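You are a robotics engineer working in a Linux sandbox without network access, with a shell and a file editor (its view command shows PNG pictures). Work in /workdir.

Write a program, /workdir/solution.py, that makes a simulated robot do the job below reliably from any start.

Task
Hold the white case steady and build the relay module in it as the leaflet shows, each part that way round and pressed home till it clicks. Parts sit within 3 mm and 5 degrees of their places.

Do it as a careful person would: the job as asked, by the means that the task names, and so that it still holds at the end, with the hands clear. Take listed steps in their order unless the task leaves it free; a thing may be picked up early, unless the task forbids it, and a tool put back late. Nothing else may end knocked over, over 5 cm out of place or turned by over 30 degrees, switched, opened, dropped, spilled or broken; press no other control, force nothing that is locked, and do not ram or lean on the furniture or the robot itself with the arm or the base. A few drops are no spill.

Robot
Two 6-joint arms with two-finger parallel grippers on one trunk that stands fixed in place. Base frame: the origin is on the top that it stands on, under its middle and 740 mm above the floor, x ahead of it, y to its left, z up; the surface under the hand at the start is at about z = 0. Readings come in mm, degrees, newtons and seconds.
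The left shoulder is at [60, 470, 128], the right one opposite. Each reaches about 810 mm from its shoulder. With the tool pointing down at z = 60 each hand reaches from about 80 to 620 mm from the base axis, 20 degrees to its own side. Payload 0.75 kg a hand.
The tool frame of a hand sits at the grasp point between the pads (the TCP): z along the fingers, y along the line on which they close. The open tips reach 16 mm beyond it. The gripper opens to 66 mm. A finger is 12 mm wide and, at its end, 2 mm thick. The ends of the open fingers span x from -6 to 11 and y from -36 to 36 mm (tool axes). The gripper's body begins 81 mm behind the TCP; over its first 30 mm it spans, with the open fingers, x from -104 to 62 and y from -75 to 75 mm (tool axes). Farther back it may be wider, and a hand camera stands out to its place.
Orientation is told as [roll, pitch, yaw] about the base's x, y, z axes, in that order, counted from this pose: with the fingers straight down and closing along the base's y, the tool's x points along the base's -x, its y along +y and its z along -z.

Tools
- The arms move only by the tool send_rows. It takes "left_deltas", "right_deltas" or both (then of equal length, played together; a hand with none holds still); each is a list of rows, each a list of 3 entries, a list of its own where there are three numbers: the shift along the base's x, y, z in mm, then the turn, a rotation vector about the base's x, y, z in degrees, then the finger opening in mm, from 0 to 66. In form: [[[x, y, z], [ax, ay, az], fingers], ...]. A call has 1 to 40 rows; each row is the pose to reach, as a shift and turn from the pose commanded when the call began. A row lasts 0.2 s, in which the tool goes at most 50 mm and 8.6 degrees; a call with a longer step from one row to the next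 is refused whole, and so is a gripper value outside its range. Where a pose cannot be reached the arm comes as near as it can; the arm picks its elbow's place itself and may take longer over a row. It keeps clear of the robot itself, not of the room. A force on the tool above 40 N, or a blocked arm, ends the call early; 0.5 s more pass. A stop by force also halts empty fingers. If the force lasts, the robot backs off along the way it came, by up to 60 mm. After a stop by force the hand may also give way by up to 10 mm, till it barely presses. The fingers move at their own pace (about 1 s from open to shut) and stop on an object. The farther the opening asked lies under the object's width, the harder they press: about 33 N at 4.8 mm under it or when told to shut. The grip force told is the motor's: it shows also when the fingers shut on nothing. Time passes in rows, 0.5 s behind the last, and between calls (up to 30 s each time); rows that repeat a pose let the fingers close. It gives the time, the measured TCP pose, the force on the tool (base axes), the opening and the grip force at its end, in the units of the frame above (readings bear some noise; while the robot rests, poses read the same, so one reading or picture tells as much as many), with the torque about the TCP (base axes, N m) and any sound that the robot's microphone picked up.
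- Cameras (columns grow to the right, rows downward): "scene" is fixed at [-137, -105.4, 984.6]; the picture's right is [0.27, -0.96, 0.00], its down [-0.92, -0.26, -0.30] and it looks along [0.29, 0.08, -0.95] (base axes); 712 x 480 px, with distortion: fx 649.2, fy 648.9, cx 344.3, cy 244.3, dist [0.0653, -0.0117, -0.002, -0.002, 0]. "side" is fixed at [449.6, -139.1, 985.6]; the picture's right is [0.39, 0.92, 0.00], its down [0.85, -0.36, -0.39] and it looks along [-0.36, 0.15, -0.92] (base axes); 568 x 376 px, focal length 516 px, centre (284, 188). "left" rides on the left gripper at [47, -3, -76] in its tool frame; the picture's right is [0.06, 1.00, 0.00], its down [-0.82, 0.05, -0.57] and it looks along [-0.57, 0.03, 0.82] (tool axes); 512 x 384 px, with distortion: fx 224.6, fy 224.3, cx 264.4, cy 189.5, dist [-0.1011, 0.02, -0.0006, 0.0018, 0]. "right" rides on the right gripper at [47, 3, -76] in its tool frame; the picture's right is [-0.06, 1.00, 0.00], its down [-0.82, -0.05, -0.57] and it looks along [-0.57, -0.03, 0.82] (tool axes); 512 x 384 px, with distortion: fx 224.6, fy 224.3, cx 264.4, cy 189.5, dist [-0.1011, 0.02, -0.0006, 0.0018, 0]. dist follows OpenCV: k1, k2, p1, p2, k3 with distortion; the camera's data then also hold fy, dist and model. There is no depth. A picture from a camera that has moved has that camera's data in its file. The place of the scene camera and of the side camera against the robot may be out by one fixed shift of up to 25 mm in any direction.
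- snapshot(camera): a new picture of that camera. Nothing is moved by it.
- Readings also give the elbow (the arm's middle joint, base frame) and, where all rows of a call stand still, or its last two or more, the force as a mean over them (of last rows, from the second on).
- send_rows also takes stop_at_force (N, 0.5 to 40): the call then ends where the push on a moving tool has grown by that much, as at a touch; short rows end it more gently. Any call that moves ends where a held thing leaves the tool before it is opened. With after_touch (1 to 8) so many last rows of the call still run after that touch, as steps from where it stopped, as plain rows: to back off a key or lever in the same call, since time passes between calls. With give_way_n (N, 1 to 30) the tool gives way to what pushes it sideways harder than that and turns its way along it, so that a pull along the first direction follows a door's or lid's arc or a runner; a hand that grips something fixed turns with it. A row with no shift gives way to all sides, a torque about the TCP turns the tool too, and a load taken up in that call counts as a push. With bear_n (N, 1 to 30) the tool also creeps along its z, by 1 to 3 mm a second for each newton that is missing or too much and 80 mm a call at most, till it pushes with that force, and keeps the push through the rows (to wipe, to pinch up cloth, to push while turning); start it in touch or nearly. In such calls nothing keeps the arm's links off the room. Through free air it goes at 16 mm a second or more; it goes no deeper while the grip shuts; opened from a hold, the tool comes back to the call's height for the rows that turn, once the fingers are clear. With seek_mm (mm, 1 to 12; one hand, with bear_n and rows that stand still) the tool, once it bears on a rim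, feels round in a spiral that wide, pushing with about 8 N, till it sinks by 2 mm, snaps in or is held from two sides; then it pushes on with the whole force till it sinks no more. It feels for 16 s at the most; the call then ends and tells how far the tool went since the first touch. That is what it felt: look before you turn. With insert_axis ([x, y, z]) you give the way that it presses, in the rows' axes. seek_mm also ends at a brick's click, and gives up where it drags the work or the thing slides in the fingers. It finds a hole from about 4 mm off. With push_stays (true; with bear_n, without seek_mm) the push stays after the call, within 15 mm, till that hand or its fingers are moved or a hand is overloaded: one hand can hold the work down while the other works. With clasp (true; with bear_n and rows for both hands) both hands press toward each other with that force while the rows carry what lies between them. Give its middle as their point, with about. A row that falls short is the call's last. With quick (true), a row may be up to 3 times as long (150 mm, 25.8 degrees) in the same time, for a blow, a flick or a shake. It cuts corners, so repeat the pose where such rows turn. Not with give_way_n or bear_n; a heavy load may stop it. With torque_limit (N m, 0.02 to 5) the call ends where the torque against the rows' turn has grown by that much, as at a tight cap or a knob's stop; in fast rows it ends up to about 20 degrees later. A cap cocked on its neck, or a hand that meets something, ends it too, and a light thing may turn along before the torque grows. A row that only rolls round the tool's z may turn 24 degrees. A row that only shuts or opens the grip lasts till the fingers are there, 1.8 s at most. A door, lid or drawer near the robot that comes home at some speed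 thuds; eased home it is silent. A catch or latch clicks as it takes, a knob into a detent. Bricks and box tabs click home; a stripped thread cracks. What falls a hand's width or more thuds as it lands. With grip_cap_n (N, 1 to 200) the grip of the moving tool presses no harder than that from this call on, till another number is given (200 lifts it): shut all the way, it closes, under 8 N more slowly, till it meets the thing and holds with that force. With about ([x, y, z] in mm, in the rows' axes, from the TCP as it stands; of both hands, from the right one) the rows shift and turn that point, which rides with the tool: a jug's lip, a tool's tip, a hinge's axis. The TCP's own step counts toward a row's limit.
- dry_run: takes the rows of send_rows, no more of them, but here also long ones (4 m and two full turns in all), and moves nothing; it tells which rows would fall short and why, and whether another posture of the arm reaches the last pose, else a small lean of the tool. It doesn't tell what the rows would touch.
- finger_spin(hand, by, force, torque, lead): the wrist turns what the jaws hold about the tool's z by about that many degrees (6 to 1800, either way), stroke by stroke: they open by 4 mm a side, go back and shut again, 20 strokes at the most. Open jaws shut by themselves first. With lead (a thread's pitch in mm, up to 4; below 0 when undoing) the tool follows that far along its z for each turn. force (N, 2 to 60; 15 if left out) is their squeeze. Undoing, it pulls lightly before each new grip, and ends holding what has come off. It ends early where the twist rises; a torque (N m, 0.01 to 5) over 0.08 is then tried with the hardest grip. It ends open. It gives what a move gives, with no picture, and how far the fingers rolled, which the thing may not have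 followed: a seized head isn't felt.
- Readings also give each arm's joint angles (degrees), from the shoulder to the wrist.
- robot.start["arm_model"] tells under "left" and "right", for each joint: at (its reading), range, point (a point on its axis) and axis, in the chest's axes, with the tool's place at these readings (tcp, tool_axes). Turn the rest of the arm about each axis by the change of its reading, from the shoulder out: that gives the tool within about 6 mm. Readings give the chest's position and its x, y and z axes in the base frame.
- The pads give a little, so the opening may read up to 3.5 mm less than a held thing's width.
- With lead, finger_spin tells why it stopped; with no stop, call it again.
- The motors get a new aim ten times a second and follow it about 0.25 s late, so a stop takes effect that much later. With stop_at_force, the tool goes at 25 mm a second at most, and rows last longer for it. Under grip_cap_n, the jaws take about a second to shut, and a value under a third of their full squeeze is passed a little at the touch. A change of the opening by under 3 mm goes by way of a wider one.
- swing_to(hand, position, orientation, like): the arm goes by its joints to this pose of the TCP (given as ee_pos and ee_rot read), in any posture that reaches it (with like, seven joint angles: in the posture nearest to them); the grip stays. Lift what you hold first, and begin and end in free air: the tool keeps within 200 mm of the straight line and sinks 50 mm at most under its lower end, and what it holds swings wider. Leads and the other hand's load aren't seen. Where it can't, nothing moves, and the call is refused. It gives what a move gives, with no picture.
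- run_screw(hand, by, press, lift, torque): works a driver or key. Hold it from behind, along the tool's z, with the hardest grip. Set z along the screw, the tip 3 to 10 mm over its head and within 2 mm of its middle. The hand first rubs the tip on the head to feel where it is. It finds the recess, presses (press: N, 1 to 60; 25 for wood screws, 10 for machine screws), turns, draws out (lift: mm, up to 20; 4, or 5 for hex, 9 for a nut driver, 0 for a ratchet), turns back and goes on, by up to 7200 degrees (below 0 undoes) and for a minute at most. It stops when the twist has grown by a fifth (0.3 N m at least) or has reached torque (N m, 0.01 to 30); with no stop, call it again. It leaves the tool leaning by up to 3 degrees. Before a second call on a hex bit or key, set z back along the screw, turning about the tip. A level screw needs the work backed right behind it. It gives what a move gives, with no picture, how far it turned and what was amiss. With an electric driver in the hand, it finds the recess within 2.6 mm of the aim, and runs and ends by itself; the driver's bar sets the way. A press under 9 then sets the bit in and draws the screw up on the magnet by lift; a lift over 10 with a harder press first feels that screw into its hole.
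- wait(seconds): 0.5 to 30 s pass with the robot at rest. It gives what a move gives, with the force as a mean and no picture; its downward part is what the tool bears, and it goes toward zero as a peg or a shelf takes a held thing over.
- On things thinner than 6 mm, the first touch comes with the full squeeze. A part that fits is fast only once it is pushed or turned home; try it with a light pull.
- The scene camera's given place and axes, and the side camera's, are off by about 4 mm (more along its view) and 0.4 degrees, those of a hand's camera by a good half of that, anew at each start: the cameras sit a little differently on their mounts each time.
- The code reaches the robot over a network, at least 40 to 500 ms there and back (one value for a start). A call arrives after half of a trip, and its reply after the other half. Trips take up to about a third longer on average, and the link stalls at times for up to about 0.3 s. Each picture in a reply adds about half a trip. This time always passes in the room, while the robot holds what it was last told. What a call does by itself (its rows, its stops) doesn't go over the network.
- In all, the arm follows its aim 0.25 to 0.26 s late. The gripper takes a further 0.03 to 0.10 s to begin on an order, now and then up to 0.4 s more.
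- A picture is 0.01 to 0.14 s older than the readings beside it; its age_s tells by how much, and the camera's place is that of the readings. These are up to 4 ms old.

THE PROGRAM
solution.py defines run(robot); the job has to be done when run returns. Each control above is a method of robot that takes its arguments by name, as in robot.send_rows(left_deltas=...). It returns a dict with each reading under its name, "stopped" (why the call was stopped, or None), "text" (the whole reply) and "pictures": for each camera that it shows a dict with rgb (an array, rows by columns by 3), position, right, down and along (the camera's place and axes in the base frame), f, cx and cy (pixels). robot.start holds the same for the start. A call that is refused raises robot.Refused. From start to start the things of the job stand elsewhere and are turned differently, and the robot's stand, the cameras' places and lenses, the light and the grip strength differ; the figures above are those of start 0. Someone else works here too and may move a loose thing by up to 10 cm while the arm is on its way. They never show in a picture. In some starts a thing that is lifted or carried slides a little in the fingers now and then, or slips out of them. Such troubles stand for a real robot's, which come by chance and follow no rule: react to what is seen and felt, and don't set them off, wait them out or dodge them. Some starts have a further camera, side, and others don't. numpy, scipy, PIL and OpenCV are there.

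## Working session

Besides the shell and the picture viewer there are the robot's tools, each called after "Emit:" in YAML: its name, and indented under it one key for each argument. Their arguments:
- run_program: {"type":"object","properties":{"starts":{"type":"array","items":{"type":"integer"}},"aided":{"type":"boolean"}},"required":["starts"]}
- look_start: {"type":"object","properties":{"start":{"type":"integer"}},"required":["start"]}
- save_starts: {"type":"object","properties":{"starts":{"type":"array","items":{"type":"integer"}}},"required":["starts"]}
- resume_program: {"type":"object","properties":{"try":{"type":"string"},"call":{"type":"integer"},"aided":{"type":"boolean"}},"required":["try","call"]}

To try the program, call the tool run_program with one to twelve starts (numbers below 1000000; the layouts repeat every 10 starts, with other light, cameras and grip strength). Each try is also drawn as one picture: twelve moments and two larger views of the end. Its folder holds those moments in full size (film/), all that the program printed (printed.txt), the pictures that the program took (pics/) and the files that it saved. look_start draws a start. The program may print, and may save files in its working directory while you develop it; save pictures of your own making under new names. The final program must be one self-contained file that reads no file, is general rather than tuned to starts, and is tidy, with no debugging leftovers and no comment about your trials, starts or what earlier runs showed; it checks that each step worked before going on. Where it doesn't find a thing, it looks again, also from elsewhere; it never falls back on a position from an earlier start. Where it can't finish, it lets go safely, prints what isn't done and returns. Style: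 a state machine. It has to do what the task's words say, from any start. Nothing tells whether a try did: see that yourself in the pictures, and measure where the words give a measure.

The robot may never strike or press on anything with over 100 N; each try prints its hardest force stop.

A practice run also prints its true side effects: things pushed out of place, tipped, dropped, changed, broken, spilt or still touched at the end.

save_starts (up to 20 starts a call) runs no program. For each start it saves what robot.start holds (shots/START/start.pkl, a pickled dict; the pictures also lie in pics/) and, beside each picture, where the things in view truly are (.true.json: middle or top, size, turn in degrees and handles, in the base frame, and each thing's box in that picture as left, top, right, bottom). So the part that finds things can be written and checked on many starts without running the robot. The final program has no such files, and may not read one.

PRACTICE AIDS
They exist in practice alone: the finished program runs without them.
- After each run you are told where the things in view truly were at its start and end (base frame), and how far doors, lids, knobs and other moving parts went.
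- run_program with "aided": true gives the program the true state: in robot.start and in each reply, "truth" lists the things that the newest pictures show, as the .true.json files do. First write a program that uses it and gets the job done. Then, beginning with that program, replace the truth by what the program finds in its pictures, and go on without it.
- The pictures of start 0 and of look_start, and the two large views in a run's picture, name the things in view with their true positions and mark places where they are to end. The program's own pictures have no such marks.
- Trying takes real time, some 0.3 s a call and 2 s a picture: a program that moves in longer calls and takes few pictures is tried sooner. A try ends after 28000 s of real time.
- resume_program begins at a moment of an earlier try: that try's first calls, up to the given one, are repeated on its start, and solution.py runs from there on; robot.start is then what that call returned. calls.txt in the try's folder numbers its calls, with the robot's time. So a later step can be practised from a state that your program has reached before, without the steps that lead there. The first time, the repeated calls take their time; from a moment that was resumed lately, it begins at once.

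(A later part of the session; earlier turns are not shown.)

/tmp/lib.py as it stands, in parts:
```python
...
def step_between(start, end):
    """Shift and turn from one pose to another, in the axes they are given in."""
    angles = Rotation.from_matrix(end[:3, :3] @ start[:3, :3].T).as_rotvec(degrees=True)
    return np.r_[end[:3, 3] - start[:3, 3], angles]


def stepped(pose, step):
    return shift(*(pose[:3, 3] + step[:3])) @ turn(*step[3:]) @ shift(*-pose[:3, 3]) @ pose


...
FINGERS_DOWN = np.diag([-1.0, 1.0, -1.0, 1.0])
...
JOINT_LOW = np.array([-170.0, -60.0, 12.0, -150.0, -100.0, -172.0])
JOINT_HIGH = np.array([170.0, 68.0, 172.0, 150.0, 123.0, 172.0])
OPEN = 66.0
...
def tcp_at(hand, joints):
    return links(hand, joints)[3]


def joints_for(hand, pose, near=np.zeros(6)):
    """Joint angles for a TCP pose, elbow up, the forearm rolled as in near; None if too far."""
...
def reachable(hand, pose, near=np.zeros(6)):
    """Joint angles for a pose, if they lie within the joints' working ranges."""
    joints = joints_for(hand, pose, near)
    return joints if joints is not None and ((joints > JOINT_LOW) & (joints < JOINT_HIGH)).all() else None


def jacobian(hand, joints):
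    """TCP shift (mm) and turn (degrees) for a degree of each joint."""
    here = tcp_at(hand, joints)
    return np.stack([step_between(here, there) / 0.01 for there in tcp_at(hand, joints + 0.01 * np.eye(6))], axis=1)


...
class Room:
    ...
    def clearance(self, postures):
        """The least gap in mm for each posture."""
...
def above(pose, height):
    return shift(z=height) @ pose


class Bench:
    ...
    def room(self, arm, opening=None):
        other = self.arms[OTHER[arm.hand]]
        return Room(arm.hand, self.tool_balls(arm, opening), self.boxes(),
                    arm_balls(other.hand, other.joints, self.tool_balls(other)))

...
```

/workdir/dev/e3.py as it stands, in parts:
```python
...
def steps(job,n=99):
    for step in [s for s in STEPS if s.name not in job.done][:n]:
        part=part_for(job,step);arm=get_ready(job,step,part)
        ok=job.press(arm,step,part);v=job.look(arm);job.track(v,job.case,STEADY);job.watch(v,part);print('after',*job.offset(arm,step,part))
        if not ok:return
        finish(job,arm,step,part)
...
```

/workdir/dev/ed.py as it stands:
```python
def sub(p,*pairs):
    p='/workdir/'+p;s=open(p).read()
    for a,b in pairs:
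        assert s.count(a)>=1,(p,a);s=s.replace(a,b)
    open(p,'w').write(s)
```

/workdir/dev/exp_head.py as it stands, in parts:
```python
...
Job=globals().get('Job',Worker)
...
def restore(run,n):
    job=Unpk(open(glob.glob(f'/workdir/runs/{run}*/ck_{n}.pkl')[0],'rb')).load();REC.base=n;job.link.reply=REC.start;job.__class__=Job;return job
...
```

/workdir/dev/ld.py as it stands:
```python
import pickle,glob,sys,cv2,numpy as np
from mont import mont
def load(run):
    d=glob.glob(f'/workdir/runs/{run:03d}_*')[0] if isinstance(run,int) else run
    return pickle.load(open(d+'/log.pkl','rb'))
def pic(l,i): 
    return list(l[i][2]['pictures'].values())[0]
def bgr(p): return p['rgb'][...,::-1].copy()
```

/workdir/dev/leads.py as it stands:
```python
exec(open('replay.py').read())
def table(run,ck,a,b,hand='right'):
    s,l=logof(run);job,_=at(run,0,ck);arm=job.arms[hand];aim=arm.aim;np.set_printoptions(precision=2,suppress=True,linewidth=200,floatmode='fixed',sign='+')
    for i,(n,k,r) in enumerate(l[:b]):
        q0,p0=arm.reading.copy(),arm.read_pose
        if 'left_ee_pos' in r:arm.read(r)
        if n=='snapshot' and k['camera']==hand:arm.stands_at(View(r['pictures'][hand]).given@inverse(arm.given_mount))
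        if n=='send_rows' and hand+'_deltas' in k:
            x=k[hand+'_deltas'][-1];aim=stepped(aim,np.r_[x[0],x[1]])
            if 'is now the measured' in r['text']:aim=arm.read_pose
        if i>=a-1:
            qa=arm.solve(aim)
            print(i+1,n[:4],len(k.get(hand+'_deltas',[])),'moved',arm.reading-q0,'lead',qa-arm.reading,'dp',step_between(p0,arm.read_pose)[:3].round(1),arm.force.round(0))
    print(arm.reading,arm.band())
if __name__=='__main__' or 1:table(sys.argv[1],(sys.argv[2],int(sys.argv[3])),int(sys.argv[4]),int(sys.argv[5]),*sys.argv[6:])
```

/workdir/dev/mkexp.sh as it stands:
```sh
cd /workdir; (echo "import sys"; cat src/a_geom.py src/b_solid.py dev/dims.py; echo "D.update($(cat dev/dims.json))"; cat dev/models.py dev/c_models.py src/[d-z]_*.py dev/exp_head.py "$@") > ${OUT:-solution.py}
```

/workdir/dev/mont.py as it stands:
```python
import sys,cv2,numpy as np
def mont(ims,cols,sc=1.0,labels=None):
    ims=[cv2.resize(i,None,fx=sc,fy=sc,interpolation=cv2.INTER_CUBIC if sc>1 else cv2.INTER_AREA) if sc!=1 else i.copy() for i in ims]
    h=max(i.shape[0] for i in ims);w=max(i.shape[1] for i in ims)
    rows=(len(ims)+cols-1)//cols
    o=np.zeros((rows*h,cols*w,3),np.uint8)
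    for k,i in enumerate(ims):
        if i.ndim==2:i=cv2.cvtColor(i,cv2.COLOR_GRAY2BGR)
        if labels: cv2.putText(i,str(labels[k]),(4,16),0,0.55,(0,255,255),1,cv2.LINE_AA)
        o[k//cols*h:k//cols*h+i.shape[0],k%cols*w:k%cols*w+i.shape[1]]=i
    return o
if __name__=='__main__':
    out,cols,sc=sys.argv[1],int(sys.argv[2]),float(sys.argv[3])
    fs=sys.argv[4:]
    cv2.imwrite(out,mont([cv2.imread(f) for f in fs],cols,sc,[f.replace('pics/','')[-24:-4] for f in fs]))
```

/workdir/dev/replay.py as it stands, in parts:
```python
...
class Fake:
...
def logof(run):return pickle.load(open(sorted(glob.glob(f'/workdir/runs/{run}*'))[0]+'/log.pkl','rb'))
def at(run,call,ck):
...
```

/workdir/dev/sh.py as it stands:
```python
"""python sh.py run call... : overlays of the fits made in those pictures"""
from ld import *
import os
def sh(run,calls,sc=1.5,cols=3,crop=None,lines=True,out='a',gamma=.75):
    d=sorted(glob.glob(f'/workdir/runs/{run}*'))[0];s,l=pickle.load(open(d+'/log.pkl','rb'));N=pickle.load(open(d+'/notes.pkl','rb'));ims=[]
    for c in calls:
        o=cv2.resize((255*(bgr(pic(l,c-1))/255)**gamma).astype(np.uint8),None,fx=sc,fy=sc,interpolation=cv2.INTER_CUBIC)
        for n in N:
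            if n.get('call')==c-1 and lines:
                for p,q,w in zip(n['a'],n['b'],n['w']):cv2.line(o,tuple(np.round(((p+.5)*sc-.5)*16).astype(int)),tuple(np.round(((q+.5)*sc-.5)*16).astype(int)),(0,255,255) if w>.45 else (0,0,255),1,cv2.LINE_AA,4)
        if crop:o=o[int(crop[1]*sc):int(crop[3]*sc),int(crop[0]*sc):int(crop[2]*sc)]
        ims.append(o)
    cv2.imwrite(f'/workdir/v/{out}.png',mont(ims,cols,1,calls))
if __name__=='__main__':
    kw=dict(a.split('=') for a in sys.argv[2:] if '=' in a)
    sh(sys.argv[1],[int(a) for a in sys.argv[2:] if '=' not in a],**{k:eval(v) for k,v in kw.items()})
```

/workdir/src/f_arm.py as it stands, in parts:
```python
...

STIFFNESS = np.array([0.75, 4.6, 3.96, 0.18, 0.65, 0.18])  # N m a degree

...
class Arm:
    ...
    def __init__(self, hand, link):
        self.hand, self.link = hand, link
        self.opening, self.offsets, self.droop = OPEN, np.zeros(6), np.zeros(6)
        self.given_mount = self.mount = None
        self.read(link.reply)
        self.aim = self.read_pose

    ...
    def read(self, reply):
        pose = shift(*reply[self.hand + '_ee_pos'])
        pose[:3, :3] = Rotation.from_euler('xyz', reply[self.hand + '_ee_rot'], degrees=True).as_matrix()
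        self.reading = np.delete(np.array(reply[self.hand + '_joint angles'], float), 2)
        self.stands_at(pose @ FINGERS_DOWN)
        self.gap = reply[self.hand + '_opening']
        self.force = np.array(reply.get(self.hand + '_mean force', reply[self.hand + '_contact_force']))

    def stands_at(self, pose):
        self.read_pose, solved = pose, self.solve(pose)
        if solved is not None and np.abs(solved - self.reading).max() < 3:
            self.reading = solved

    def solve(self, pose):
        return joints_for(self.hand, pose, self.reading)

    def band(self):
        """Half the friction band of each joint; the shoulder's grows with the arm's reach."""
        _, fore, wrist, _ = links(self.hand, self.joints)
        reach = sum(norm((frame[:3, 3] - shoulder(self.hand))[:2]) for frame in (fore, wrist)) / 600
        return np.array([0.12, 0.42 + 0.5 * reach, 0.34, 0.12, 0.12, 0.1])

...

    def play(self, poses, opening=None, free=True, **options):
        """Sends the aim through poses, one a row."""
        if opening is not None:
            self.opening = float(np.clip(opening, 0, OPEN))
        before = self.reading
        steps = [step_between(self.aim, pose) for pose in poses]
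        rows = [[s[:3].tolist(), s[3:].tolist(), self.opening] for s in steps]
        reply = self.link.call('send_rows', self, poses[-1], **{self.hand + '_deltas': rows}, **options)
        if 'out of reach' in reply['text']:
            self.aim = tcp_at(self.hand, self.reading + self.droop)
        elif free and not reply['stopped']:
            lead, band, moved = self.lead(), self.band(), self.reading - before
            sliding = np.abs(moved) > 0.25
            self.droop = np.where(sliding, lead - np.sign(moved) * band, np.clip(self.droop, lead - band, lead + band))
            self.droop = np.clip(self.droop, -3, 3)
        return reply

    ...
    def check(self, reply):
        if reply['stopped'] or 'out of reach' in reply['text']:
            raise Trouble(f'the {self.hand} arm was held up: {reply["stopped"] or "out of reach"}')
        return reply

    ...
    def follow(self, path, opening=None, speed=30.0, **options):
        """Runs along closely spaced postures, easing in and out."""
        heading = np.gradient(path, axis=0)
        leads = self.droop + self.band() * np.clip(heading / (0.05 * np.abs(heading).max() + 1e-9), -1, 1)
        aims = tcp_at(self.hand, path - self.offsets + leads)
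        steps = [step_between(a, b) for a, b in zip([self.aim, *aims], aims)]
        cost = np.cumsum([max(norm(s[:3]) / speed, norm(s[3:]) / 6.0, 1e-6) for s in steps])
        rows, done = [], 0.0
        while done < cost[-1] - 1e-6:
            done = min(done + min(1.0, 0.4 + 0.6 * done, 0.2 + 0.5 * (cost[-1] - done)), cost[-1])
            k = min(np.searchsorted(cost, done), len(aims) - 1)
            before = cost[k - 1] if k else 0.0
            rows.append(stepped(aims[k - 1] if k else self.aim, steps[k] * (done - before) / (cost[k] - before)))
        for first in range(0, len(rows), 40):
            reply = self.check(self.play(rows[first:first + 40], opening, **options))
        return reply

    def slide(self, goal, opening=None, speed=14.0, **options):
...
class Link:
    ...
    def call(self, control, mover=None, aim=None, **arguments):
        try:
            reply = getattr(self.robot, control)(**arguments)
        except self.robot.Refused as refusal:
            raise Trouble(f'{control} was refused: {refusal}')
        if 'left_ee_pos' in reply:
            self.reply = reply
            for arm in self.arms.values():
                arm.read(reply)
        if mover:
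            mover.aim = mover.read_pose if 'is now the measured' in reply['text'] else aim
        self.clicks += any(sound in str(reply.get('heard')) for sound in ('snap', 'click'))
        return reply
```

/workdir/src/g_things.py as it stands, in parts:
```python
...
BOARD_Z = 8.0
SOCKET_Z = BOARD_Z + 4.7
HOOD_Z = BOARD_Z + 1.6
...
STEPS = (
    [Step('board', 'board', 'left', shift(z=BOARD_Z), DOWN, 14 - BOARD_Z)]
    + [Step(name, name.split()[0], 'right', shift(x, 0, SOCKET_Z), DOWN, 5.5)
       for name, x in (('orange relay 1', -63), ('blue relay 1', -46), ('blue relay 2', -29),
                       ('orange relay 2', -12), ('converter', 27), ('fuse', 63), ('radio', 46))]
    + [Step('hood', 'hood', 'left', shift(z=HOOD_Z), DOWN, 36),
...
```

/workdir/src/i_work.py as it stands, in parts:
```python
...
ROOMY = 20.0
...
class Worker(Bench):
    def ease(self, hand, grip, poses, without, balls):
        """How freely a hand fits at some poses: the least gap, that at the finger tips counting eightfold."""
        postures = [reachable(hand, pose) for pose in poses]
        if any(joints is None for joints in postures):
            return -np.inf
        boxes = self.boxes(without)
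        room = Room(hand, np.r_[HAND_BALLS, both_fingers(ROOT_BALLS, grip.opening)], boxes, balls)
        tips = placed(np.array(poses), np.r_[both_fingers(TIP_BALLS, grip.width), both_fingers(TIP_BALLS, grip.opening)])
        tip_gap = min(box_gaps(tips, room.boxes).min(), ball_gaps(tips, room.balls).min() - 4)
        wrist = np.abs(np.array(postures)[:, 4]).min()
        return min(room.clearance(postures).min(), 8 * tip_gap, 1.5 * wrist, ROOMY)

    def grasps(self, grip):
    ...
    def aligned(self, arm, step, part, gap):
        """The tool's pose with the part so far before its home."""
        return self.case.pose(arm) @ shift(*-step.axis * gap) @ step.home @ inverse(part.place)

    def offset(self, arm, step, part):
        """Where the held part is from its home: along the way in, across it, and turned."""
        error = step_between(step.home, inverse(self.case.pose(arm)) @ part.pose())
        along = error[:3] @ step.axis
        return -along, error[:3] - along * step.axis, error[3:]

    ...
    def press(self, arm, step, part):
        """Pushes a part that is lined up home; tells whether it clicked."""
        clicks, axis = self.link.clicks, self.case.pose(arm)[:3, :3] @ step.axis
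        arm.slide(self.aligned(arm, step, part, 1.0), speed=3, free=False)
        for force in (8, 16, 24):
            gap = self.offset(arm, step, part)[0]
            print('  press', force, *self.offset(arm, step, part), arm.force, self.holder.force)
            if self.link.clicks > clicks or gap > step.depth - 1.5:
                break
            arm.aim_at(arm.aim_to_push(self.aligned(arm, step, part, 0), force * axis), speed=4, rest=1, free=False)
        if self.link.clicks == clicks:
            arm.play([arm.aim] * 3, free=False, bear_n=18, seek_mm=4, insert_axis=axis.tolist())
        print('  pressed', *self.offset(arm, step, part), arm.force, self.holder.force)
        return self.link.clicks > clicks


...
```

```bash
cd /workdir/dev; OUT=/tmp/lib.py sh mkexp.sh; python leads.py 020 019 220 1 43 | cut -c1-190; python sh.py 020 4 14 18 26 34 44 sc=1.3 cols=3; ls ../runs/020_start16/film
```

```text
1 send 36 moved [ -12.88  -34.53  +44.74   -7.54   +1.57 +189.18] lead [-0.19 -2.01 +3.20 -0.40 -4.12 +0.55] dp [ +22.60 -249.30  +16.50] [+4.00 +6.00 +0.00]
2 snap 0 moved [+0.18 +0.02 -0.02 +0.05 -0.11 +0.27] lead [-0.37 -2.03 +3.22 -0.45 -4.01 +0.28] dp [-0.70 +0.90 -0.00] [+4.00 +6.00 +0.00]
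3 send 7 moved [ +0.07  +3.08  +8.16  -0.92 -12.00  +1.45] lead [+0.11 -0.02 +3.00 -0.51 -4.50 +0.50] dp [ -2.90  -9.20 -53.50] [+1.00 +2.00 +4.00]
4 snap 0 moved [+0.21 +0.06 -0.03 -0.01 -0.16 +0.32] lead [-0.10 -0.08 +3.03 -0.50 -4.34 +0.18] dp [-0.60 +1.10 -0.20] [+1.00 +2.00 +4.00]
5 send 2 moved [-0.25 +0.94 -0.08 -0.12 +0.12 -0.26] lead [-0.20 -0.06 +2.11 -0.38 -4.35 +0.45] dp [+0.90 -1.70 -4.40] [-3.00 -5.00 +0.00]
6 send 2 moved [-0.05 +0.03 -0.37 +0.11 -0.06 -0.12] lead [+0.03 -1.13 +2.28 -0.50 -4.29 +0.57] dp [+1.20 +2.30 +1.40] [-1.00 -3.00 -3.00]
7 send 6 moved [+0.06 +2.14 +1.88 -0.17 -3.71 -0.03] lead [-0.00 +0.26 +2.84 -0.55 -4.68 +0.44] dp [ -1.30  -2.20 -18.90] [+1.00 +2.00 +4.00]
8 send 2 moved [-0.03 +0.45 -0.01 -0.02 -0.22 -0.01] lead [-0.02 +0.25 +2.11 -0.54 -4.67 +0.45] dp [+0.20 +0.00 -2.30] [-3.00 -5.00 +0.00]
9 send 2 moved [+0.01 +0.02 -0.08 +0.00 +0.06 +0.01] lead [+0.07 -0.52 +2.15 -0.54 -4.73 +0.44] dp [+0.10 +0.30 +0.20] [-1.00 -4.00 -4.00]
10 send 2 moved [+0.03 -0.07 +0.16 -0.00 -0.31 +0.04] lead [+0.07 -0.62 +2.63 -0.54 -4.42 +0.40] dp [-0.10 +0.20 -0.30] [+2.00 +5.00 -0.00]
11 send 1 moved [-0.01 -0.02 +0.00 -0.06 +0.11 +0.03] lead [+0.08 -0.60 +2.63 -0.48 -4.52 +0.37] dp [+0.00 -0.40 +0.10] [+2.00 +2.00 +0.00]
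12 send 6 moved [+0.02 -1.34 -0.81 -0.06 +3.66 -0.13] lead [-0.06 -1.44 +1.98 -0.30 -4.02 +0.49] dp [ -2.20  -4.80 +10.50] [+0.00 -1.00 -6.00]
13 send 5 moved [-0.06 -4.16 -3.54 +0.02 +8.86 -0.14] lead [+0.02 -1.70 +2.01 -0.33 -3.80 +0.39] dp [ -1.00  -3.60 +37.30] [-0.00 -0.00 -5.00]
14 snap 0 moved [+0.20 +0.02 -0.05 +0.04 -0.06 +0.35] lead [-0.18 -1.72 +2.06 -0.37 -3.74 +0.05] dp [-0.70 +1.00 +0.10] [-0.00 -0.00 -5.00]
15 send 13 moved [+11.98 +34.67 -55.12  +0.46 +18.63  -9.17] lead [-0.16 -1.98 +4.93 -0.03 -5.08 -0.10] dp [  +4.80 +223.60  +24.80] [+1.00 +4.00 +3.00]
16 snap 0 moved [+0.08 -0.01 +0.04 +0.07 -0.12 +0.17] lead [-0.24 -1.97 +4.90 -0.10 -4.96 -0.27] dp [-0.80 +0.50 -0.10] [+1.00 +4.00 +3.00]
17 send 6 moved [-0.33 +0.70 +6.36 +0.46 -7.29 -0.94] lead [-0.15 -1.39 +4.30 +0.33 -5.06 -0.19] dp [ -0.30  -4.80 -38.60] [+1.00 +3.00 +4.00]
18 snap 0 moved [+0.09 -0.06 +0.16 +0.09 -0.25 +0.15] lead [-0.24 -1.33 +4.14 +0.23 -4.81 -0.35] dp [-1.00 +0.50 -0.30] [+1.00 +3.00 +4.00]
19 send 3 moved [+0.02 +1.30 +0.33 +0.33 -0.54 -0.42] lead [+0.24 -1.52 +4.02 -0.09 -4.79 +0.08] dp [ -1.50  -0.90 -12.70] [-1.00 -4.00 +1.00]
20 send 4 moved [+0.09 -0.18 +0.09 -0.04 -0.18 -0.00] lead [-0.07 -3.48 +3.93 -0.05 -4.60 +0.08] dp [-0.50 +0.60 +1.10] [ +4.00 +12.00  -1.00]
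21 send 3 moved [-0.02 -0.08 +0.08 -0.02 -0.14 -0.02] lead [-0.13 -1.86 +3.85 -0.03 -4.47 +0.10] dp [+0.30 +0.10 +0.30] [+2.00 +5.00 +1.00]
22 snap 0 moved [+0.07 +0.02 -0.07 +0.07 -0.11 +0.16] lead [-0.20 -1.88 +3.93 -0.10 -4.36 -0.06] dp [-0.60 +0.90 +0.10] [+2.00 +5.00 +1.00]
23 send 2 moved [-0.15 -0.00 +0.26 -0.06 +0.04 -0.24] lead [-0.10 -1.29 +3.55 -0.04 -4.25 +0.18] dp [+1.00 -1.80 -1.20] [-1.00 -1.00 +1.00]
24 send 2 moved [-0.02 +0.33 +0.00 +0.12 +0.37 +0.26] lead [+0.15 -1.40 +3.54 -0.16 -4.62 +0.56] dp [-0.70 -1.60 -2.70] [-2.00 -7.00 -1.00]
25 send 4 moved [+0.01 -0.01 -0.03 -0.13 -0.07 +0.54] lead [+0.01 -3.51 +3.58 -0.03 -4.55 +0.02] dp [+0.50 +0.30 +0.20] [-0.00 +2.00 -4.00]
26 snap 0 moved [+0.07 +0.03 -0.02 +0.07 -0.16 +0.18] lead [-0.06 -3.54 +3.59 -0.10 -4.38 -0.16] dp [-0.60 +0.80 -0.20] [-0.00 +2.00 -4.00]
27 send 2 moved [-0.07 -0.08 +0.09 -0.03 +0.06 -0.50] lead [+0.17 -2.66 +3.34 -0.07 -4.23 +0.33] dp [+0.50 -0.70 +0.30] [+1.00 +6.00 -0.00]
28 send 2 moved [+0.04 +0.02 -0.13 -0.06 +0.19 +0.05] lead [+0.05 -2.14 +3.09 -0.01 -4.42 +0.28] dp [-0.10 +0.00 +0.50] [-2.00 -7.00 -3.00]
29 send 2 moved [-0.03 -0.01 +0.02 +0.06 -0.09 -0.05] lead [+0.03 -2.31 +3.44 -0.07 -4.34 +0.33] dp [+0.10 +0.20 +0.00] [+0.00 -1.00 -1.00]
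30 snap 0 moved [+0.12 -0.00 -0.03 +0.03 -0.08 +0.23] lead [-0.09 -2.31 +3.48 -0.11 -4.25 +0.09] dp [-0.90 +0.80 +0.20] [+0.00 -1.00 -1.00]
31 send 2 moved [-0.09 +0.00 -0.00 -0.09 +0.20 -0.19] lead [-0.00 -1.83 +3.49 -0.01 -4.49 +0.28] dp [+0.80 -1.00 +0.00] [-2.00 -7.00 -1.00]
32 send 2 moved [+0.00 +0.01 -0.04 +0.00 +0.03 +0.00] lead [-0.01 -1.84 +3.53 -0.01 -4.52 +0.28] dp [+0.00 +0.10 +0.10] [-1.00 -6.00 -1.00]
33 send 2 moved [-0.03 +0.04 -0.11 +0.04 +0.34 -0.04] lead [-0.00 -2.00 +3.64 -0.06 -4.86 +0.31] dp [-0.10 -0.70 +0.20] [-4.00 -9.00 -3.00]
34 snap 0 moved [+0.08 -0.02 +0.02 +0.05 -0.19 +0.16] lead [-0.08 -1.98 +3.62 -0.11 -4.67 +0.15] dp [-0.60 +0.80 +0.10] [-4.00 -9.00 -3.00]
35 send 2 moved [-0.06 -0.04 +0.02 -0.07 +0.07 -0.14] lead [-0.03 -2.40 +3.60 -0.04 -4.73 +0.29] dp [+0.60 -0.50 +0.20] [-2.00 -8.00 -3.00]
36 send 2 moved [+0.01 +0.04 -0.12 +0.02 -0.28 -0.00] lead [-0.09 -1.82 +3.72 -0.05 -4.45 +0.30] dp [+0.30 +1.50 +0.20] [-1.00 -2.00 -1.00]
37 send 2 moved [+0.00 +0.02 -0.02 -0.04 +0.22 +0.02] lead [-0.12 -2.19 +3.74 -0.02 -4.67 +0.28] dp [-0.10 -0.70 +0.00] [+0.00 +2.00 +0.00]
38 snap 0 moved [+0.09 +0.00 -0.03 +0.11 -0.15 +0.17] lead [-0.21 -2.20 +3.77 -0.12 -4.53 +0.11] dp [-0.90 +0.90 +0.10] [+0.00 +2.00 +0.00]
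39 send 2 moved [-0.09 +0.03 -0.04 -0.08 +0.32 -0.18] lead [-0.06 -1.88 +3.67 -0.04 -4.71 +0.29] dp [+0.80 -1.20 +0.00] [-2.00 -8.00 -1.00]
40 send 2 moved [-0.01 -0.00 +0.02 +0.04 -0.23 -0.03] lead [-0.06 -2.17 +3.65 -0.08 -4.48 +0.32] dp [+0.20 +0.70 -0.10] [+2.00 +6.00 +2.00]
41 send 2 moved [+0.01 -0.02 +0.05 +0.00 -0.03 +0.01] lead [-0.08 -2.11 +3.60 -0.08 -4.44 +0.31] dp [-0.10 -0.10 -0.10] [+2.00 +6.00 -0.00]
42 send 7 moved [+0.16 +0.42 +0.11 -0.50 -0.53 +0.41] lead [+0.12 -1.38 +4.16 -0.20 -5.07 +0.07] dp [+0.50 +0.60 -4.20] [-0.00 +1.00 +3.00]
43 send 3 moved [+0.04 -0.04 +1.84 -0.19 -3.27 +0.03] lead [+0.00 +0.00 +0.00 +0.00 +0.00 +0.00] dp [+0.70 +1.70 -8.90] [ +2.00  +4.00 +11.00]
[ +73.42  +32.84  +77.74   -1.51  +71.36 +144.02] [+0.12 +1.01 +0.34 +0.12 +0.12 +0.10]
00_191s.png
01_217s.png
02_229s.png
03_262s.png
04_276s.png
05_313s.png
06_330s.png
07_368s.png
08_388s.png
09_431s.png
10_455s.png
11_496s.png
```

```bash
cd /workdir/dev; python leads.py 019 018 146 1 76 | grep -v snap | awk '$1<13||($1>42&&$1<53)||$1>66' | cut -c1-190; python leads.py 020 019 220 42 106 | grep -v snap | awk '$1<52||$1>97' | cut -c1-190; python - <<'E'
from ld import *
s,l=load(19);print(l[3][1]);print(l[3][2]['text'])
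E
```

```text
1 send 3 moved [-0.26 -0.25 +1.30 +1.15 -1.14 -1.07] lead [-0.03 -2.22 +0.36 -0.92 -0.74 +0.55] dp [-0.40 -1.90 -3.30] [ +4.00 +10.00  -2.00]
2 send 1 moved [-0.09 -0.08 +0.09 -0.00 -0.00 +0.00] lead [-0.04 -2.41 +0.44 -0.92 -0.73 +0.55] dp [+0.80 -0.50 +0.30] [ +2.00 +10.00  -2.00]
3 send 1 moved [-0.04 -0.31 +0.17 +0.01 +0.04 -0.10] lead [+0.02 -2.29 +0.36 -0.94 -0.77 +0.65] dp [+0.10 -0.60 +2.00] [ +4.00 +12.00  -2.00]
4 send 3 moved [+0.74 -1.15 +4.79 +1.60 -7.19 -1.20] lead [+0.00 +0.00 +0.00 +0.00 +0.00 +0.00] dp [-5.40 +1.40 -9.30] [+1.00 +4.00 +9.00]
6 send 2 moved [+0.28 -0.23 +0.36 -0.73 -0.40 +0.72] lead [-0.20 -1.06 -0.26 -0.31 -0.25 -0.07] dp [-0.90 -0.60 -0.10] [-1.00 +3.00 -4.00]
7 send 1 moved [-0.06 -0.03 +0.07 +0.38 -0.05 -0.42] lead [-0.15 -1.03 -0.32 -0.69 -0.21 +0.34] dp [-0.30 +0.10 +0.20] [+0.00 +1.00 +0.00]
8 send 7 moved [+0.10 -3.97 -4.61 -3.71 +6.94 +4.24] lead [-0.02 -1.98 +0.38 +0.24 -0.24 -0.04] dp [ +4.20  +2.30 +56.10] [+0.00 -1.00 -6.00]
10 send 15 moved [-40.61 -44.20 +53.23  +2.71  +2.43 -22.53] lead [-0.43 +0.41 +1.22 -0.03 -0.97 -0.61] dp [ +91.80 -347.10  +12.90] [+6.00 +5.00 +0.00]
12 send 7 moved [ +2.89  +8.22  +3.63  +1.14 -10.26  -0.57] lead [-0.19 +2.08 +0.50 -0.06 -1.13 -0.32] dp [ -1.40 +10.80 -53.90] [+1.00 -1.00 +3.00]
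43 send 1 moved [-0.18 +0.33 -0.31 +0.20 +0.00 +0.08] lead [-0.21 +0.65 -0.41 +0.26 -0.16 -0.31] dp [+1.50 +1.00 -1.10] [-3.00 -9.00 -0.00]
44 send 3 moved [+0.42 -0.16 +2.63 +0.65 -3.93 +0.05] lead [+0.00 +0.00 +0.00 +0.00 +0.00 +0.00] dp [-3.20 +0.10 -9.90] [ +1.00  +1.00 +11.00]
46 send 1 moved [+0.01 -0.21 +0.33 +0.09 -0.18 -0.19] lead [-0.12 -0.14 -0.40 +0.28 +0.04 -0.02] dp [-0.40 -0.80 +0.30] [-2.00 -6.00 -4.00]
47 send 1 moved [-0.06 +0.04 -0.05 +0.11 +0.10 -0.13] lead [-0.06 -0.18 -0.35 +0.17 -0.05 +0.10] dp [+0.20 -0.10 -0.10] [-0.00 -0.00 -0.00]
48 send 7 moved [-0.04 -3.00 -4.84 -1.75 +7.76 +2.74] lead [-0.08 -1.92 +0.29 +0.16 -0.42 +0.15] dp [ +0.80  +1.30 +48.50] [-0.00 -2.00 -5.00]
50 send 16 moved [-43.78 -46.86 +53.93  -3.74  +2.71 -23.57] lead [-0.76 -0.05 +1.74 -0.41 -1.44 -0.26] dp [ +89.20 -371.60  +21.50] [+6.00 +3.00 -1.00]
52 send 6 moved [ +2.25  +5.58  +5.75  -0.73 -10.68  +1.29] lead [-0.16 +2.23 +0.72 -0.69 -1.50 +0.67] dp [ -4.20  +1.90 -50.40] [+2.00 -0.00 +4.00]
67 send 1 moved [+0.01 +0.02 -0.45 +0.14 +0.81 -0.29] lead [+0.09 -1.20 +0.07 -0.01 -0.29 +0.40] dp [-0.80 -0.30 +2.00] [-1.00 -4.00 -4.00]
69 send 3 moved [-0.07 -1.80 +5.19 +0.78 -6.79 -0.98] lead [+0.00 +0.00 +0.00 +0.00 +0.00 +0.00] dp [-0.70 -0.70 -8.30] [+1.00 +2.00 +9.00]
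71 send 1 moved [+0.04 -0.30 +0.51 +0.00 -0.34 +0.18] lead [-0.06 -0.34 -0.09 +0.05 -0.06 +0.31] dp [-0.60 -1.00 +0.10] [-1.00 -3.00 -3.00]
72 send 1 moved [-0.05 +0.03 -0.07 +0.04 +0.20 -0.17] lead [-0.01 -0.37 -0.02 +0.01 -0.26 +0.48] dp [+0.20 -0.40 +0.00] [+0.00 +1.00 +0.00]
73 send 7 moved [-0.05 -3.13 -4.32 -0.29 +7.15 +1.65] lead [+0.02 -1.60 -0.34 -0.33 +0.32 +0.14] dp [ +0.00  -0.10 +48.60] [-1.00 -2.00 -6.00]
75 send 36 moved [ -12.90  -34.56  +44.78   -7.45   +1.61 +188.92] lead [-0.17 -1.98 +3.17 -0.49 -4.16 +0.81] dp [ +22.30 -249.50  +16.50] [+3.00 +8.00 +1.00]
[ +61.25   -5.45 +118.83   -0.99  +68.37 +151.78] [+0.12 +0.70 +0.34 +0.12 +0.12 +0.10]
42 send 7 moved [+0.16 +0.42 +0.11 -0.50 -0.53 +0.41] lead [+0.12 -1.38 +4.16 -0.20 -5.07 +0.07] dp [+0.50 +0.60 -4.20] [-0.00 +1.00 +3.00]
43 send 3 moved [+0.04 -0.04 +1.84 -0.19 -3.27 +0.03] lead [+0.00 +0.00 +0.00 +0.00 +0.00 +0.00] dp [+0.70 +1.70 -8.90] [ +2.00  +4.00 +11.00]
45 send 1 moved [-0.14 -1.16 +2.05 -0.05 -2.27 -0.10] lead [+0.03 -1.36 +1.04 -0.10 -0.69 +0.27] dp [+0.80 -1.60 -0.20] [ +4.00 +14.00  +2.00]
46 send 1 moved [+0.03 -0.18 +0.27 -0.11 -0.28 +0.28] lead [-0.01 -1.18 +0.77 +0.01 -0.40 -0.01] dp [+0.00 -0.20 +0.20] [-1.00 -2.00 -1.00]
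47 send 7 moved [-0.03 -5.08 -1.87 -0.16 +4.84 +0.27] lead [+0.03 -1.59 -0.12 +0.06 +0.10 +0.00] dp [ +0.30  -2.30 +52.20] [-1.00 -3.00 -5.00]
49 send 11 moved [-16.48 -39.92 +49.35  +0.39  -8.46  +3.27] lead [-0.56 +0.17 +1.04 +0.30 -1.18 -0.43] dp [  +5.10 -242.10  +16.90] [+3.00 +7.00 +1.00]
51 send 7 moved [ +0.06  +4.49  +7.83  -0.91 -11.36  -0.95] lead [-0.21 +1.69 +0.91 -0.01 -1.58 -0.57] dp [ -4.70 -10.70 -55.70] [+1.00 +0.00 +4.00]
99 send 5 moved [-0.02 +0.35 +0.37 -0.38 -0.60 -0.03] lead [+0.06 +1.19 +0.35 +0.02 -0.44 -0.06] dp [+1.20 -0.70 -4.70] [+0.00 +1.00 +6.00]
100 send 3 moved [+0.03 +0.06 +1.16 -0.25 -1.91 +0.24] lead [+0.00 +0.00 +0.00 +0.00 +0.00 +0.00] dp [+0.60 +0.10 -6.20] [ +1.00  +1.00 +12.00]
102 send 1 moved [-0.12 +0.02 +0.01 -0.06 +0.17 -0.18] lead [-0.05 -0.07 -0.19 +0.06 +0.03 -0.30] dp [+0.90 -1.00 -0.20] [+2.00 +5.00 +3.00]
103 send 1 moved [+0.04 -0.03 +0.01 -0.07 +0.10 +0.06] lead [-0.08 -0.04 -0.19 +0.13 -0.07 -0.36] dp [-0.20 -0.30 +0.20] [-2.00 -6.00 -1.00]
104 send 7 moved [-0.04 -2.67 -5.11 +0.07 +7.93 -0.09] lead [-0.02 -1.59 -0.10 +0.01 +0.13 -0.25] dp [ +0.60  +1.10 +47.80] [+0.00 -2.00 -6.00]
106 send 0 moved [-0.07 -0.04 -0.04 -0.06 +0.07 -0.18] lead [-0.01 -1.55 -0.04 +0.03 +0.17 -0.24] dp [+0.70 -0.30 +0.50] [-0.00 -1.00 -5.00]
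[ +72.14  +27.01  +77.20   -1.04  +76.27 +142.38] [+0.12 +0.98 +0.34 +0.12 +0.12 +0.10]
{'right_deltas': [[[0.0, 0.0, 0.0], [0.0, 0.0, 0.0], 0.0], [[0.0, 0.0, 0.0], [0.0, 0.0, 0.0], 0.0], [[0.0, 0.0, 0.0], [0.0, 0.0, 0.0], 0.0]], 'insert_axis': [-0.01786745494705355, 0.0005491562140281115, -0.9998402134747183], 'bear_n': 18, 'seek_mm': 4}
t: 205.8
left_ee_pos: [134.9, 115.1, 24.4]
left_ee_rot: [2.1, 25.6, 115.4]
left_contact_force: [-0.1, -0.8, 2.6]
left_mean force: [0.18, 0.12, 0.02]
left_wrist_torque: [0.26, 0.16, 0.01]
left_opening: 23.6
left_finger_force: 29.2
left_joint angles: [80.8, 2.8, 0.0, 134.5, -15.8, 18.1, -150.4]
left_elbow: [72.1, 397.2, 425.1]
right_ee_pos: [169.6, 69.9, 45.4]
right_ee_rot: [-1.1, -25.5, 110.8]
right_contact_force: [-0.3, 1.5, 0.1]
right_mean force: [0.55, 4.07, 8.92]
right_wrist_torque: [-0.01, -0.07, 0.01]
right_opening: 27.9
right_finger_force: 28.7
right_joint angles: [73.4, 31.3, 0.0, 83.9, 20.2, 45.3, -49.0]
right_elbow: [119.1, -272.2, 353.0]
right joints allow a turn about the tool's z of: [220.0, -120.0]
the right tool went since the first touch: [-4.6, -1.4, -5.7]
chest position: [0.2, 0.2, 128.1]
chest axes: [[1.0, 0.0, 0.0], [0.0, 1.0, 0.0], [0.0, 0.0, 1.0]]
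heard: snap
stopped in row 3 (right hand): it sank and bears again, or is held from two sides; the commanded pose is now the measured one
```

```bash
cd /workdir/dev; cat > t.py <<'E'
exec(open('replay.py').read())
np.set_printoptions(precision=2,suppress=True,linewidth=200,floatmode='fixed',sign='+')
def tab(runs,hand='right',minrows=10):
    s,l=logof(runs[0][0]);L=[]
    for r,n in runs:L+=logof(r)[1][:n]
    job=Job(Fake(s));arm=job.arms[hand];aim=arm.aim
    for i,(n,k,r) in enumerate(L):
        q0=arm.reading.copy()
        if n=='send_rows' and hand+'_deltas' in k:
            arm.read(r);x=k[hand+'_deltas'][-1];aim=stepped(aim,np.r_[x[0],x[1]])
            m='is now the measured' in r['text']
            if m:aim=arm.read_pose
            J=jacobian(hand,arm.reading);W=np.r_[r[hand+'_contact_force'],r[hand+'_wrist_torque']]
            tau=J[:3].T@W[:3]*np.degrees(1e-3)+J[3:].T@W[3:]
            qa=joints_for(hand,aim,arm.reading)
            if len(k[hand+'_deltas'])>=minrows or m:print(i+1,len(k[hand+'_deltas']),'M'*m,'spin',round(arm.reading[5]),'lead',qa-arm.reading,'byforce',-tau/STIFFNESS,'off',step_between(tcp_at(hand,arm.reading-tau/STIFFNESS),aim))
tab([('018',146),('019',74),('020',999)])
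E
python t.py
```

```text
3 10  spin 2 lead [+0.34 -0.60 +0.67 -0.60 -0.66 -0.09] byforce [-0.05 +0.03 +0.59 -0.44 +1.72 -0.07] off [+3.90 +5.75 +2.10 +2.02 -2.13 +0.41]
16 24  spin 105 lead [-0.33 +0.61 +0.39 +2.01 -0.74 -1.82] byforce [+0.17 +0.25 +0.23 -0.26 +0.01 +0.37] off [+1.48 +2.93 -0.70 +1.40 +0.44 -0.07]
64 22  spin 1 lead [+0.37 -0.44 +0.46 -0.57 -0.13 +0.32] byforce [-0.06 -0.01 +0.39 -0.73 +1.83 +0.01] off [+2.35 +5.76 +1.58 +1.77 -1.51 +0.10]
76 12  spin -72 lead [+0.53 +0.44 +0.47 -0.54 -1.59 +0.94] byforce [-0.35 +0.30 +0.40 -1.96 +0.08 +0.24] off [-0.18 +7.31 +1.10 +1.29 -0.12 -1.28]
89 12  spin -47 lead [+0.46 +0.27 -1.36 -1.22 +0.08 +1.03] byforce [-0.71 -0.23 -0.90 +1.43 -3.35 -0.10] off [-10.18  -8.33  -8.67  -3.93  -0.73  +2.03]
130 14  spin -68 lead [+0.25 -0.88 +0.70 -0.42 -1.62 +0.67] byforce [+0.60 +0.05 +0.64 -1.02 +1.93 +0.20] off [+12.08  +4.71  +7.12  +2.38  -3.18  -2.34]
141 13  spin -42 lead [+0.34 -0.34 -0.03 -0.99 -0.71 +0.44] byforce [-0.76 -0.29 -0.95 +1.02 -3.64 +0.10] off [-10.19 -12.28  -9.81  -4.09  -0.57  +1.93]
150 3 M spin -49 lead [+0.00 +0.00 +0.00 +0.00 +0.00 +0.00] byforce [-0.45 +0.04 +0.12 -0.34 +0.37 +0.20] off [-4.09 +2.91 +1.69 +0.58 +0.01 +0.37]
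156 15  spin -67 lead [-0.43 +0.41 +1.22 -0.03 -0.97 -0.61] byforce [+0.29 +0.06 +0.66 -1.23 +2.54 +0.13] off [+9.42 +3.43 -2.27 +1.82 -1.94 -1.51]
167 14  spin -39 lead [-0.04 +0.75 -0.53 +0.20 +0.07 -0.06] byforce [+0.11 -0.30 -0.94 +1.21 -3.72 +0.02] off [ -0.78 -15.52 -15.92  -5.20  +0.59  +0.78]
190 3 M spin -46 lead [+0.00 +0.00 +0.00 +0.00 +0.00 +0.00] byforce [-0.32 -0.16 -0.25 +0.36 -0.56 -0.04] off [-3.50 -2.85 -3.66 -0.98 +0.05 +0.59]
196 16  spin -67 lead [-0.76 -0.05 +1.74 -0.41 -1.44 -0.26] byforce [+0.43 +0.02 +0.55 -0.53 +2.41 -0.17] off [+9.42 -1.91 -4.66 +1.07 -2.45 -1.87]
207 16  spin -37 lead [+0.08 +0.49 +0.19 +0.01 -0.34 +0.25] byforce [+0.17 -0.42 -1.11 +1.33 -4.11 -0.17] off [ -0.83 -19.59 -18.52  -6.08  +0.55  +0.14]
215 3 M spin -39 lead [+0.00 +0.00 +0.00 +0.00 +0.00 +0.00] byforce [-0.07 +0.00 +0.00 +0.32 -0.04 +0.24] off [+0.25 -0.26 -0.09 -0.10 -0.33 +0.43]
221 36  spin 152 lead [-0.19 -2.01 +3.20 -0.40 -4.12 +0.55] byforce [+0.18 +0.01 +0.61 +0.87 +2.22 +0.29] off [+9.05 +4.26 -2.37 +4.50 -3.79 -0.02]
235 13  spin 144 lead [-0.16 -1.98 +4.93 -0.03 -5.08 -0.10] byforce [-0.31 +0.31 +0.45 -0.60 +0.94 -0.06] off [-2.70 +2.73 -3.93 +3.82 -0.53 +0.30]
263 3 M spin 144 lead [+0.00 +0.00 +0.00 +0.00 +0.00 +0.00] byforce [-0.10 -0.37 -0.61 +0.17 -1.48 -0.11] off [-2.77 -8.47 -6.05 -2.40 +0.54 +0.01]
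269 11  spin 148 lead [-0.56 +0.17 +1.04 +0.30 -1.18 -0.43] byforce [-0.58 +0.02 +0.61 -1.38 +1.97 +0.03] off [ -0.01 +10.04  -2.93  +2.99  -0.10  -0.12]
280 10  spin 141 lead [+0.38 +0.78 -0.32 -0.08 -0.12 +0.03] byforce [+0.56 -0.29 -0.92 +1.36 -3.07 +0.04] off [ +1.35 -14.99 -11.90  -4.81  +0.23  +0.23]
320 3 M spin 142 lead [+0.00 +0.00 +0.00 +0.00 +0.00 +0.00] byforce [-0.54 -0.37 -0.59 -0.42 -1.20 +0.08] off [-8.02 -5.64 -6.08 -1.94 +1.03 +0.44]
330 34  spin -93 lead [-0.76 -1.72 +2.82 +4.07 -2.54 -4.95] byforce [+1.14 -0.01 +0.64 -2.45 +2.02 +0.21] off [+16.54  +4.22  +9.68  +5.42  -1.99  -4.50]
```

```bash
cd /workdir/dev; python - <<'E'
from ed import sub
sub('src/f_arm.py',
("self.opening, self.offsets, self.droop = OPEN, np.zeros(6), np.zeros(6)","self.opening, self.offsets, self.droop = OPEN, np.zeros(6), USUAL_DROOP"),
("STIFFNESS = ","USUAL_DROOP = np.array([0, -0.5, 0.2, 0, 0, 0])\nSTIFFNESS = "),
("""        self.stands_at(pose @ FINGERS_DOWN)
""","""        self.read_pose = pose @ FINGERS_DOWN
        solved = self.solve(self.read_pose)
        if solved is not None and np.abs(solved - self.reading).max() < 3:
            self.reading = solved
"""),
("""    def stands_at(self, pose):
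        self.read_pose, solved = pose, self.solve(pose)
        if solved is not None and np.abs(solved - self.reading).max() < 3:
            self.reading = solved

""",""),
("def play(self, poses, opening=None, free=True, **options):","def play(self, poses, opening=None, free=True, heading=None, **options):"),
("""            sliding = np.abs(moved) > 0.25
            self.droop = np.where(sliding, lead - np.sign(moved) * band, np.clip(self.droop, lead - band, lead + band))
            self.droop = np.clip(self.droop, -3, 3)
""","""            sliding = np.sign(moved if heading is None else heading) * (np.abs(moved) > 0.25)
            self.droop = np.where(sliding, lead - sliding * band, np.clip(self.droop, lead - band, lead + band))
"""),
("""        leads = self.droop + self.band() * np.clip(heading / (0.05 * np.abs(heading).max() + 1e-9), -1, 1)
        aims = tcp_at(self.hand, path - self.offsets + leads)
""","""        pulls = np.clip(heading / (0.05 * np.abs(heading).max() + 1e-9), -1, 1)
        aims = tcp_at(self.hand, path - self.offsets + self.droop + self.band() * pulls)
        ending = np.trunc(pulls[-8:].mean(axis=0) * 1.1)
"""),
("""        for first in range(0, len(rows), 40):
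            reply = self.check(self.play(rows[first:first + 40], opening, **options))
        return reply
""","""        while len(rows) > 40:
            self.check(self.play(rows[:40], opening, free=False))
            rows = rows[40:]
        return self.check(self.play(rows, opening, heading=ending, **options))
"""),
("""        if mover:
            mover.aim = mover.read_pose if 'is now the measured' in reply['text'] else aim
""","""        if mover:
            mover.aim = aim
            if 'is now the measured' in reply['text']:
                mover.aim, mover.droop = mover.read_pose, USUAL_DROOP
"""))
sub('src/i_work.py',("""        for force in (8, 16, 24):
            gap = self.offset(arm, step, part)[0]
            print('  press', force, *self.offset(arm, step, part), arm.force, self.holder.force)
            if self.link.clicks > clicks or gap > step.depth - 1.5:
                break
""","""        for force in (8, 18, 26):
            gap = self.offset(arm, step, part)[0]
            print('  press', force, *self.offset(arm, step, part), arm.force, self.holder.force)
            if self.link.clicks > clicks or (force > 8 and gap > step.depth - 2):
                break
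"""))
sub('src/g_things.py',("BOARD_Z + 4.7","BOARD_Z + 4.4"))
E
OUT=/tmp/lib.py sh mkexp.sh; cat > t.py <<'E'
exec(open('replay.py').read())
job,_=at('020',0,('020',356));arm=job.arms['left'];step=STEPS[8];part=job.things['hood']
pose=above(job.aligned(arm,step,part,step.depth+14),40);g=joints_for('left',pose);print(g,arm.joints,reachable('left',pose))
R=job.room(arm);print(R.clearance([arm.joints,g]), job.arms['right'].joints)
E
python t.py
```

```text
[  74.7   19.7   79.8    0.1   80.4 -173.2] [ 57.7 -14.3 133.1  -0.4  61.2 117.8] None
[36.5 12.8] [  54.    19.4  117.4   61.9   38.8 -107. ]
```

View /workdir/runs/020_start16/film/11_496s.png

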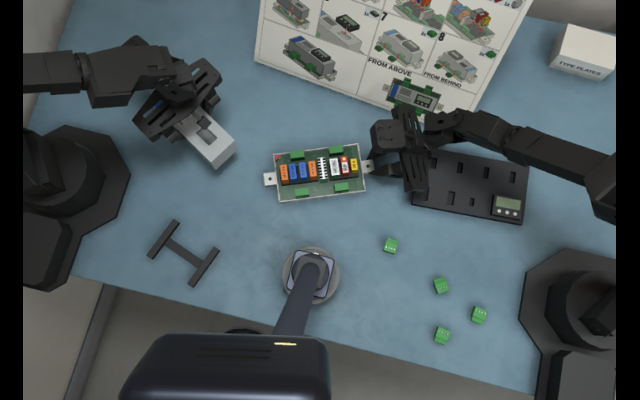

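```bash
cd /workdir/dev; python - <<'E'
from ed import sub
sub('src/i_work.py',("""        wrist = np.abs(np.array(postures)[:, 4]).min()
        return min(room.clearance(postures).min(), 8 * tip_gap, 1.5 * wrist, ROOMY)
""","""        postures = np.array(postures)
        wrist, slack = np.abs(postures[:, 4]).min(), np.minimum(postures - JOINT_LOW, JOINT_HIGH - postures).min()
        return min(room.clearance(postures).min(), 8 * tip_gap, 1.5 * wrist, 2.5 * (slack - 3), ROOMY)
"""))
import pickle
s=pickle.load(open('/workdir/shots/16/start.pkl','rb'));print([j['range'] for j in s['arm_model']['left']['joints']] if 'joints' in s['arm_model']['left'] else s['arm_model']['left'])
E
cat > e4.py <<'E'
def main(r):
    job=restore('020',325);job.arms['right'].droop=USUAL_DROOP;steps(job,3)
E
sh mkexp.sh dev/e3.py dev/e4.py
```

```text
{'at': [55.79, 38.69, 0.0, 35.4, 0.05, 106.73, 55.67], 'range': [[-175.0, 175.0], [-104.0, 70.0], [0.0, 0.0], [2.0, 178.0], [-175.0, 175.0], [-105.0, 126.0], [-175.0, 175.0]], 'point': [[60.0, 470.0, -48.0], [60.0, 470.0, 0.0], [60.0, 470.0, 0.0], [191.6, 276.5, 197.0], [299.7, 117.4, 251.8], [353.8, 37.9, 279.2], [352.9, 39.1, 174.5]], 'axis': [[0.0, 0.0, -1.0], [0.8269, 0.5623, 0.0], [0.0, 0.0, 0.0], [0.8269, 0.5623, 0.0], [-0.5408, 0.7953, -0.2741], [0.8271, 0.5621, -0.0008], [0.0086, -0.0113, 0.9999]], 'slides': [False, False, False, False, False, False, False], 'tcp': [352.2, 40.2, 79.5], 'tool_axes': [[-1.0, 0.0014, 0.0079], [0.0015, 0.9999, 0.0113], [-0.0078, 0.0113, -0.9999]]}
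```

Emit:
resume_program:
  try: "020_start16"
  call: 325

```text
start 16: the program ran to its end; ended at 491 s after 34 calls; force stops 0; side effects: rm case is still touched; rm hood is still touched; picture: runs/021_start16/film.png
truly, at the start (base frame, mm): white module case middle [187.0, 30.0, 7.0], turned -67.0 degrees; green relay board middle [-15.0, 231.0, 28.0], turned -110.0 degrees; orange relay middle [266.0, -163.0, 21.0], turned -88.0 degrees; blue relay middle [269.0, -259.0, 21.0], turned -88.0 degrees; blue relay middle [267.0, -211.0, 21.0], turned -88.0 degrees; orange relay middle [270.0, -307.0, 21.0], turned -88.0 degrees; silver converter module middle [207.0, -205.0, 20.0], turned -88.0 degrees; red radio module middle [206.0, -161.0, 22.0], turned -88.0 degrees; yellow fuse middle [208.0, -243.0, 19.0], turned -88.0 degrees; grey module hood middle [196.0, 259.0, 24.0], turned -121.0 degrees; black display middle [210.0, -303.0, 15.0], turned -88.0 degrees; green terminal plug middle [89.0, -126.0, 7.0], turned -95.0 degrees; green terminal plug middle [42.0, -226.0, 7.0], turned -57.0 degrees; green terminal plug middle [7.0, -300.0, 7.0], turned 81.0 degrees; green terminal plug middle [-43.0, -245.0, 7.0], turned 82.0 degrees; leaflet middle [445.0, -12.0, 133.0], turned -97.0 degrees
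truly, at the end (base frame, mm): white module case middle [187.0, 29.0, 7.0], turned -68.0 degrees; green relay board middle [187.0, 29.0, 24.0], turned -68.0 degrees; orange relay middle [164.0, 88.0, 28.0], turned -68.0 degrees; blue relay middle [176.0, 57.0, 28.0], turned -68.0 degrees; blue relay middle [169.0, 73.0, 29.0], turned -68.0 degrees; orange relay middle [183.0, 41.0, 28.0], turned -68.0 degrees; silver converter module middle [197.0, 4.0, 27.0], turned -68.0 degrees; red radio module middle [204.0, -13.0, 29.0], turned -68.0 degrees; yellow fuse middle [210.0, -29.0, 26.0], turned -68.0 degrees; grey module hood middle [182.0, 33.0, 77.0], turned -69.0 degrees; black display middle [205.0, -311.0, 15.0], turned -87.0 degrees; green terminal plug middle [89.0, -126.0, 7.0], turned -95.0 degrees; green terminal plug middle [42.0, -226.0, 7.0], turned -57.0 degrees; green terminal plug middle [7.0, -300.0, 7.0], turned 81.0 degrees; green terminal plug middle [-43.0, -245.0, 7.0], turned 82.0 degrees; parts holder middle [234.0, -243.0, 6.0], turned -87.0 degrees
plan hood 18.4 y0p-24 y180p-40
   rate 6 right case q 0.68 sup 0.86 at [180.  32.  -0.] -67 tilt 0.9
   see 8 case sup 0.80 n 369 [ 0.7  0.8  1.   0.1  0.2 -0.1] tilt 0.9 z 0.3
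CK 339 (14) held 13s
   rate 16 left case q 0.59 sup 0.76 at [181.  28.   1.] -67 tilt 0.4
   rate 16 left case q 0.60 sup 0.75 at [181.  28.   1.] -68 tilt 0.2
   see 18 case sup 0.73 n 512 [-0.8 -0.4 -0.   0.1  0.1 -0.2] tilt 0.2 z 0.4
CK 343 (18) rehearsed 21s
   rate 20 left hood q 0.86 sup 0.98 at [190. 262.  -1.] -120 tilt 0.2
   see 22 hood sup 0.96 n 198 [-0.2 -0.3  0.   0.1  0.  -0. ] tilt 0.2 z -0.6
   see 31 hood sup 0.94 n 199 [ 0.4  0.1  0.4  0.2  0.2 -0.1] tilt 0.6 z 48.8
CK 356 (31) picked 41s
   see 34 hood sup 0.94 n 200 [ 0.   0.  -0.1  0.  -0.1 -0. ] tilt 0.1 z 53.0
   see 34 case sup 0.00 n 0 [-0.  0.  0.  0.  0. -0.] tilt 0.1 z 0.4
   see 34 case sup 0.00 n 0 [-0.  0.  0.  0.  0. -0.] tilt 0.1 z 0.4
Traceback (most recent call last):
  File "solution.py", line 1729, in steps
    part=part_for(job,step);arm=get_ready(job,step,part)
                                ~~~~~~~~~^^^^^^^^^^^^^^^
  File "solution.py", line 1706, in get_ready
    job.line_up(arm,step,part);checkpoint(job,'lined')
    ~~~~~~~~~~~^^^^^^^^^^^^^^^
  File "solution.py", line 1602, in line_up
    self.track(view, self.case, STEADY)
    ~~~~~~~~~~^^^^^^^^^^^^^^^^^^^^^^^^^
  File "solution.py", line 1391, in track
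    raise Missing(thing)
<run_path>.Missing: the case is not where it was
```

```bash
cd /workdir/dev; python sh.py 021 16 18 22 34 sc=1.5 cols=2
```

```text
(no output)
```

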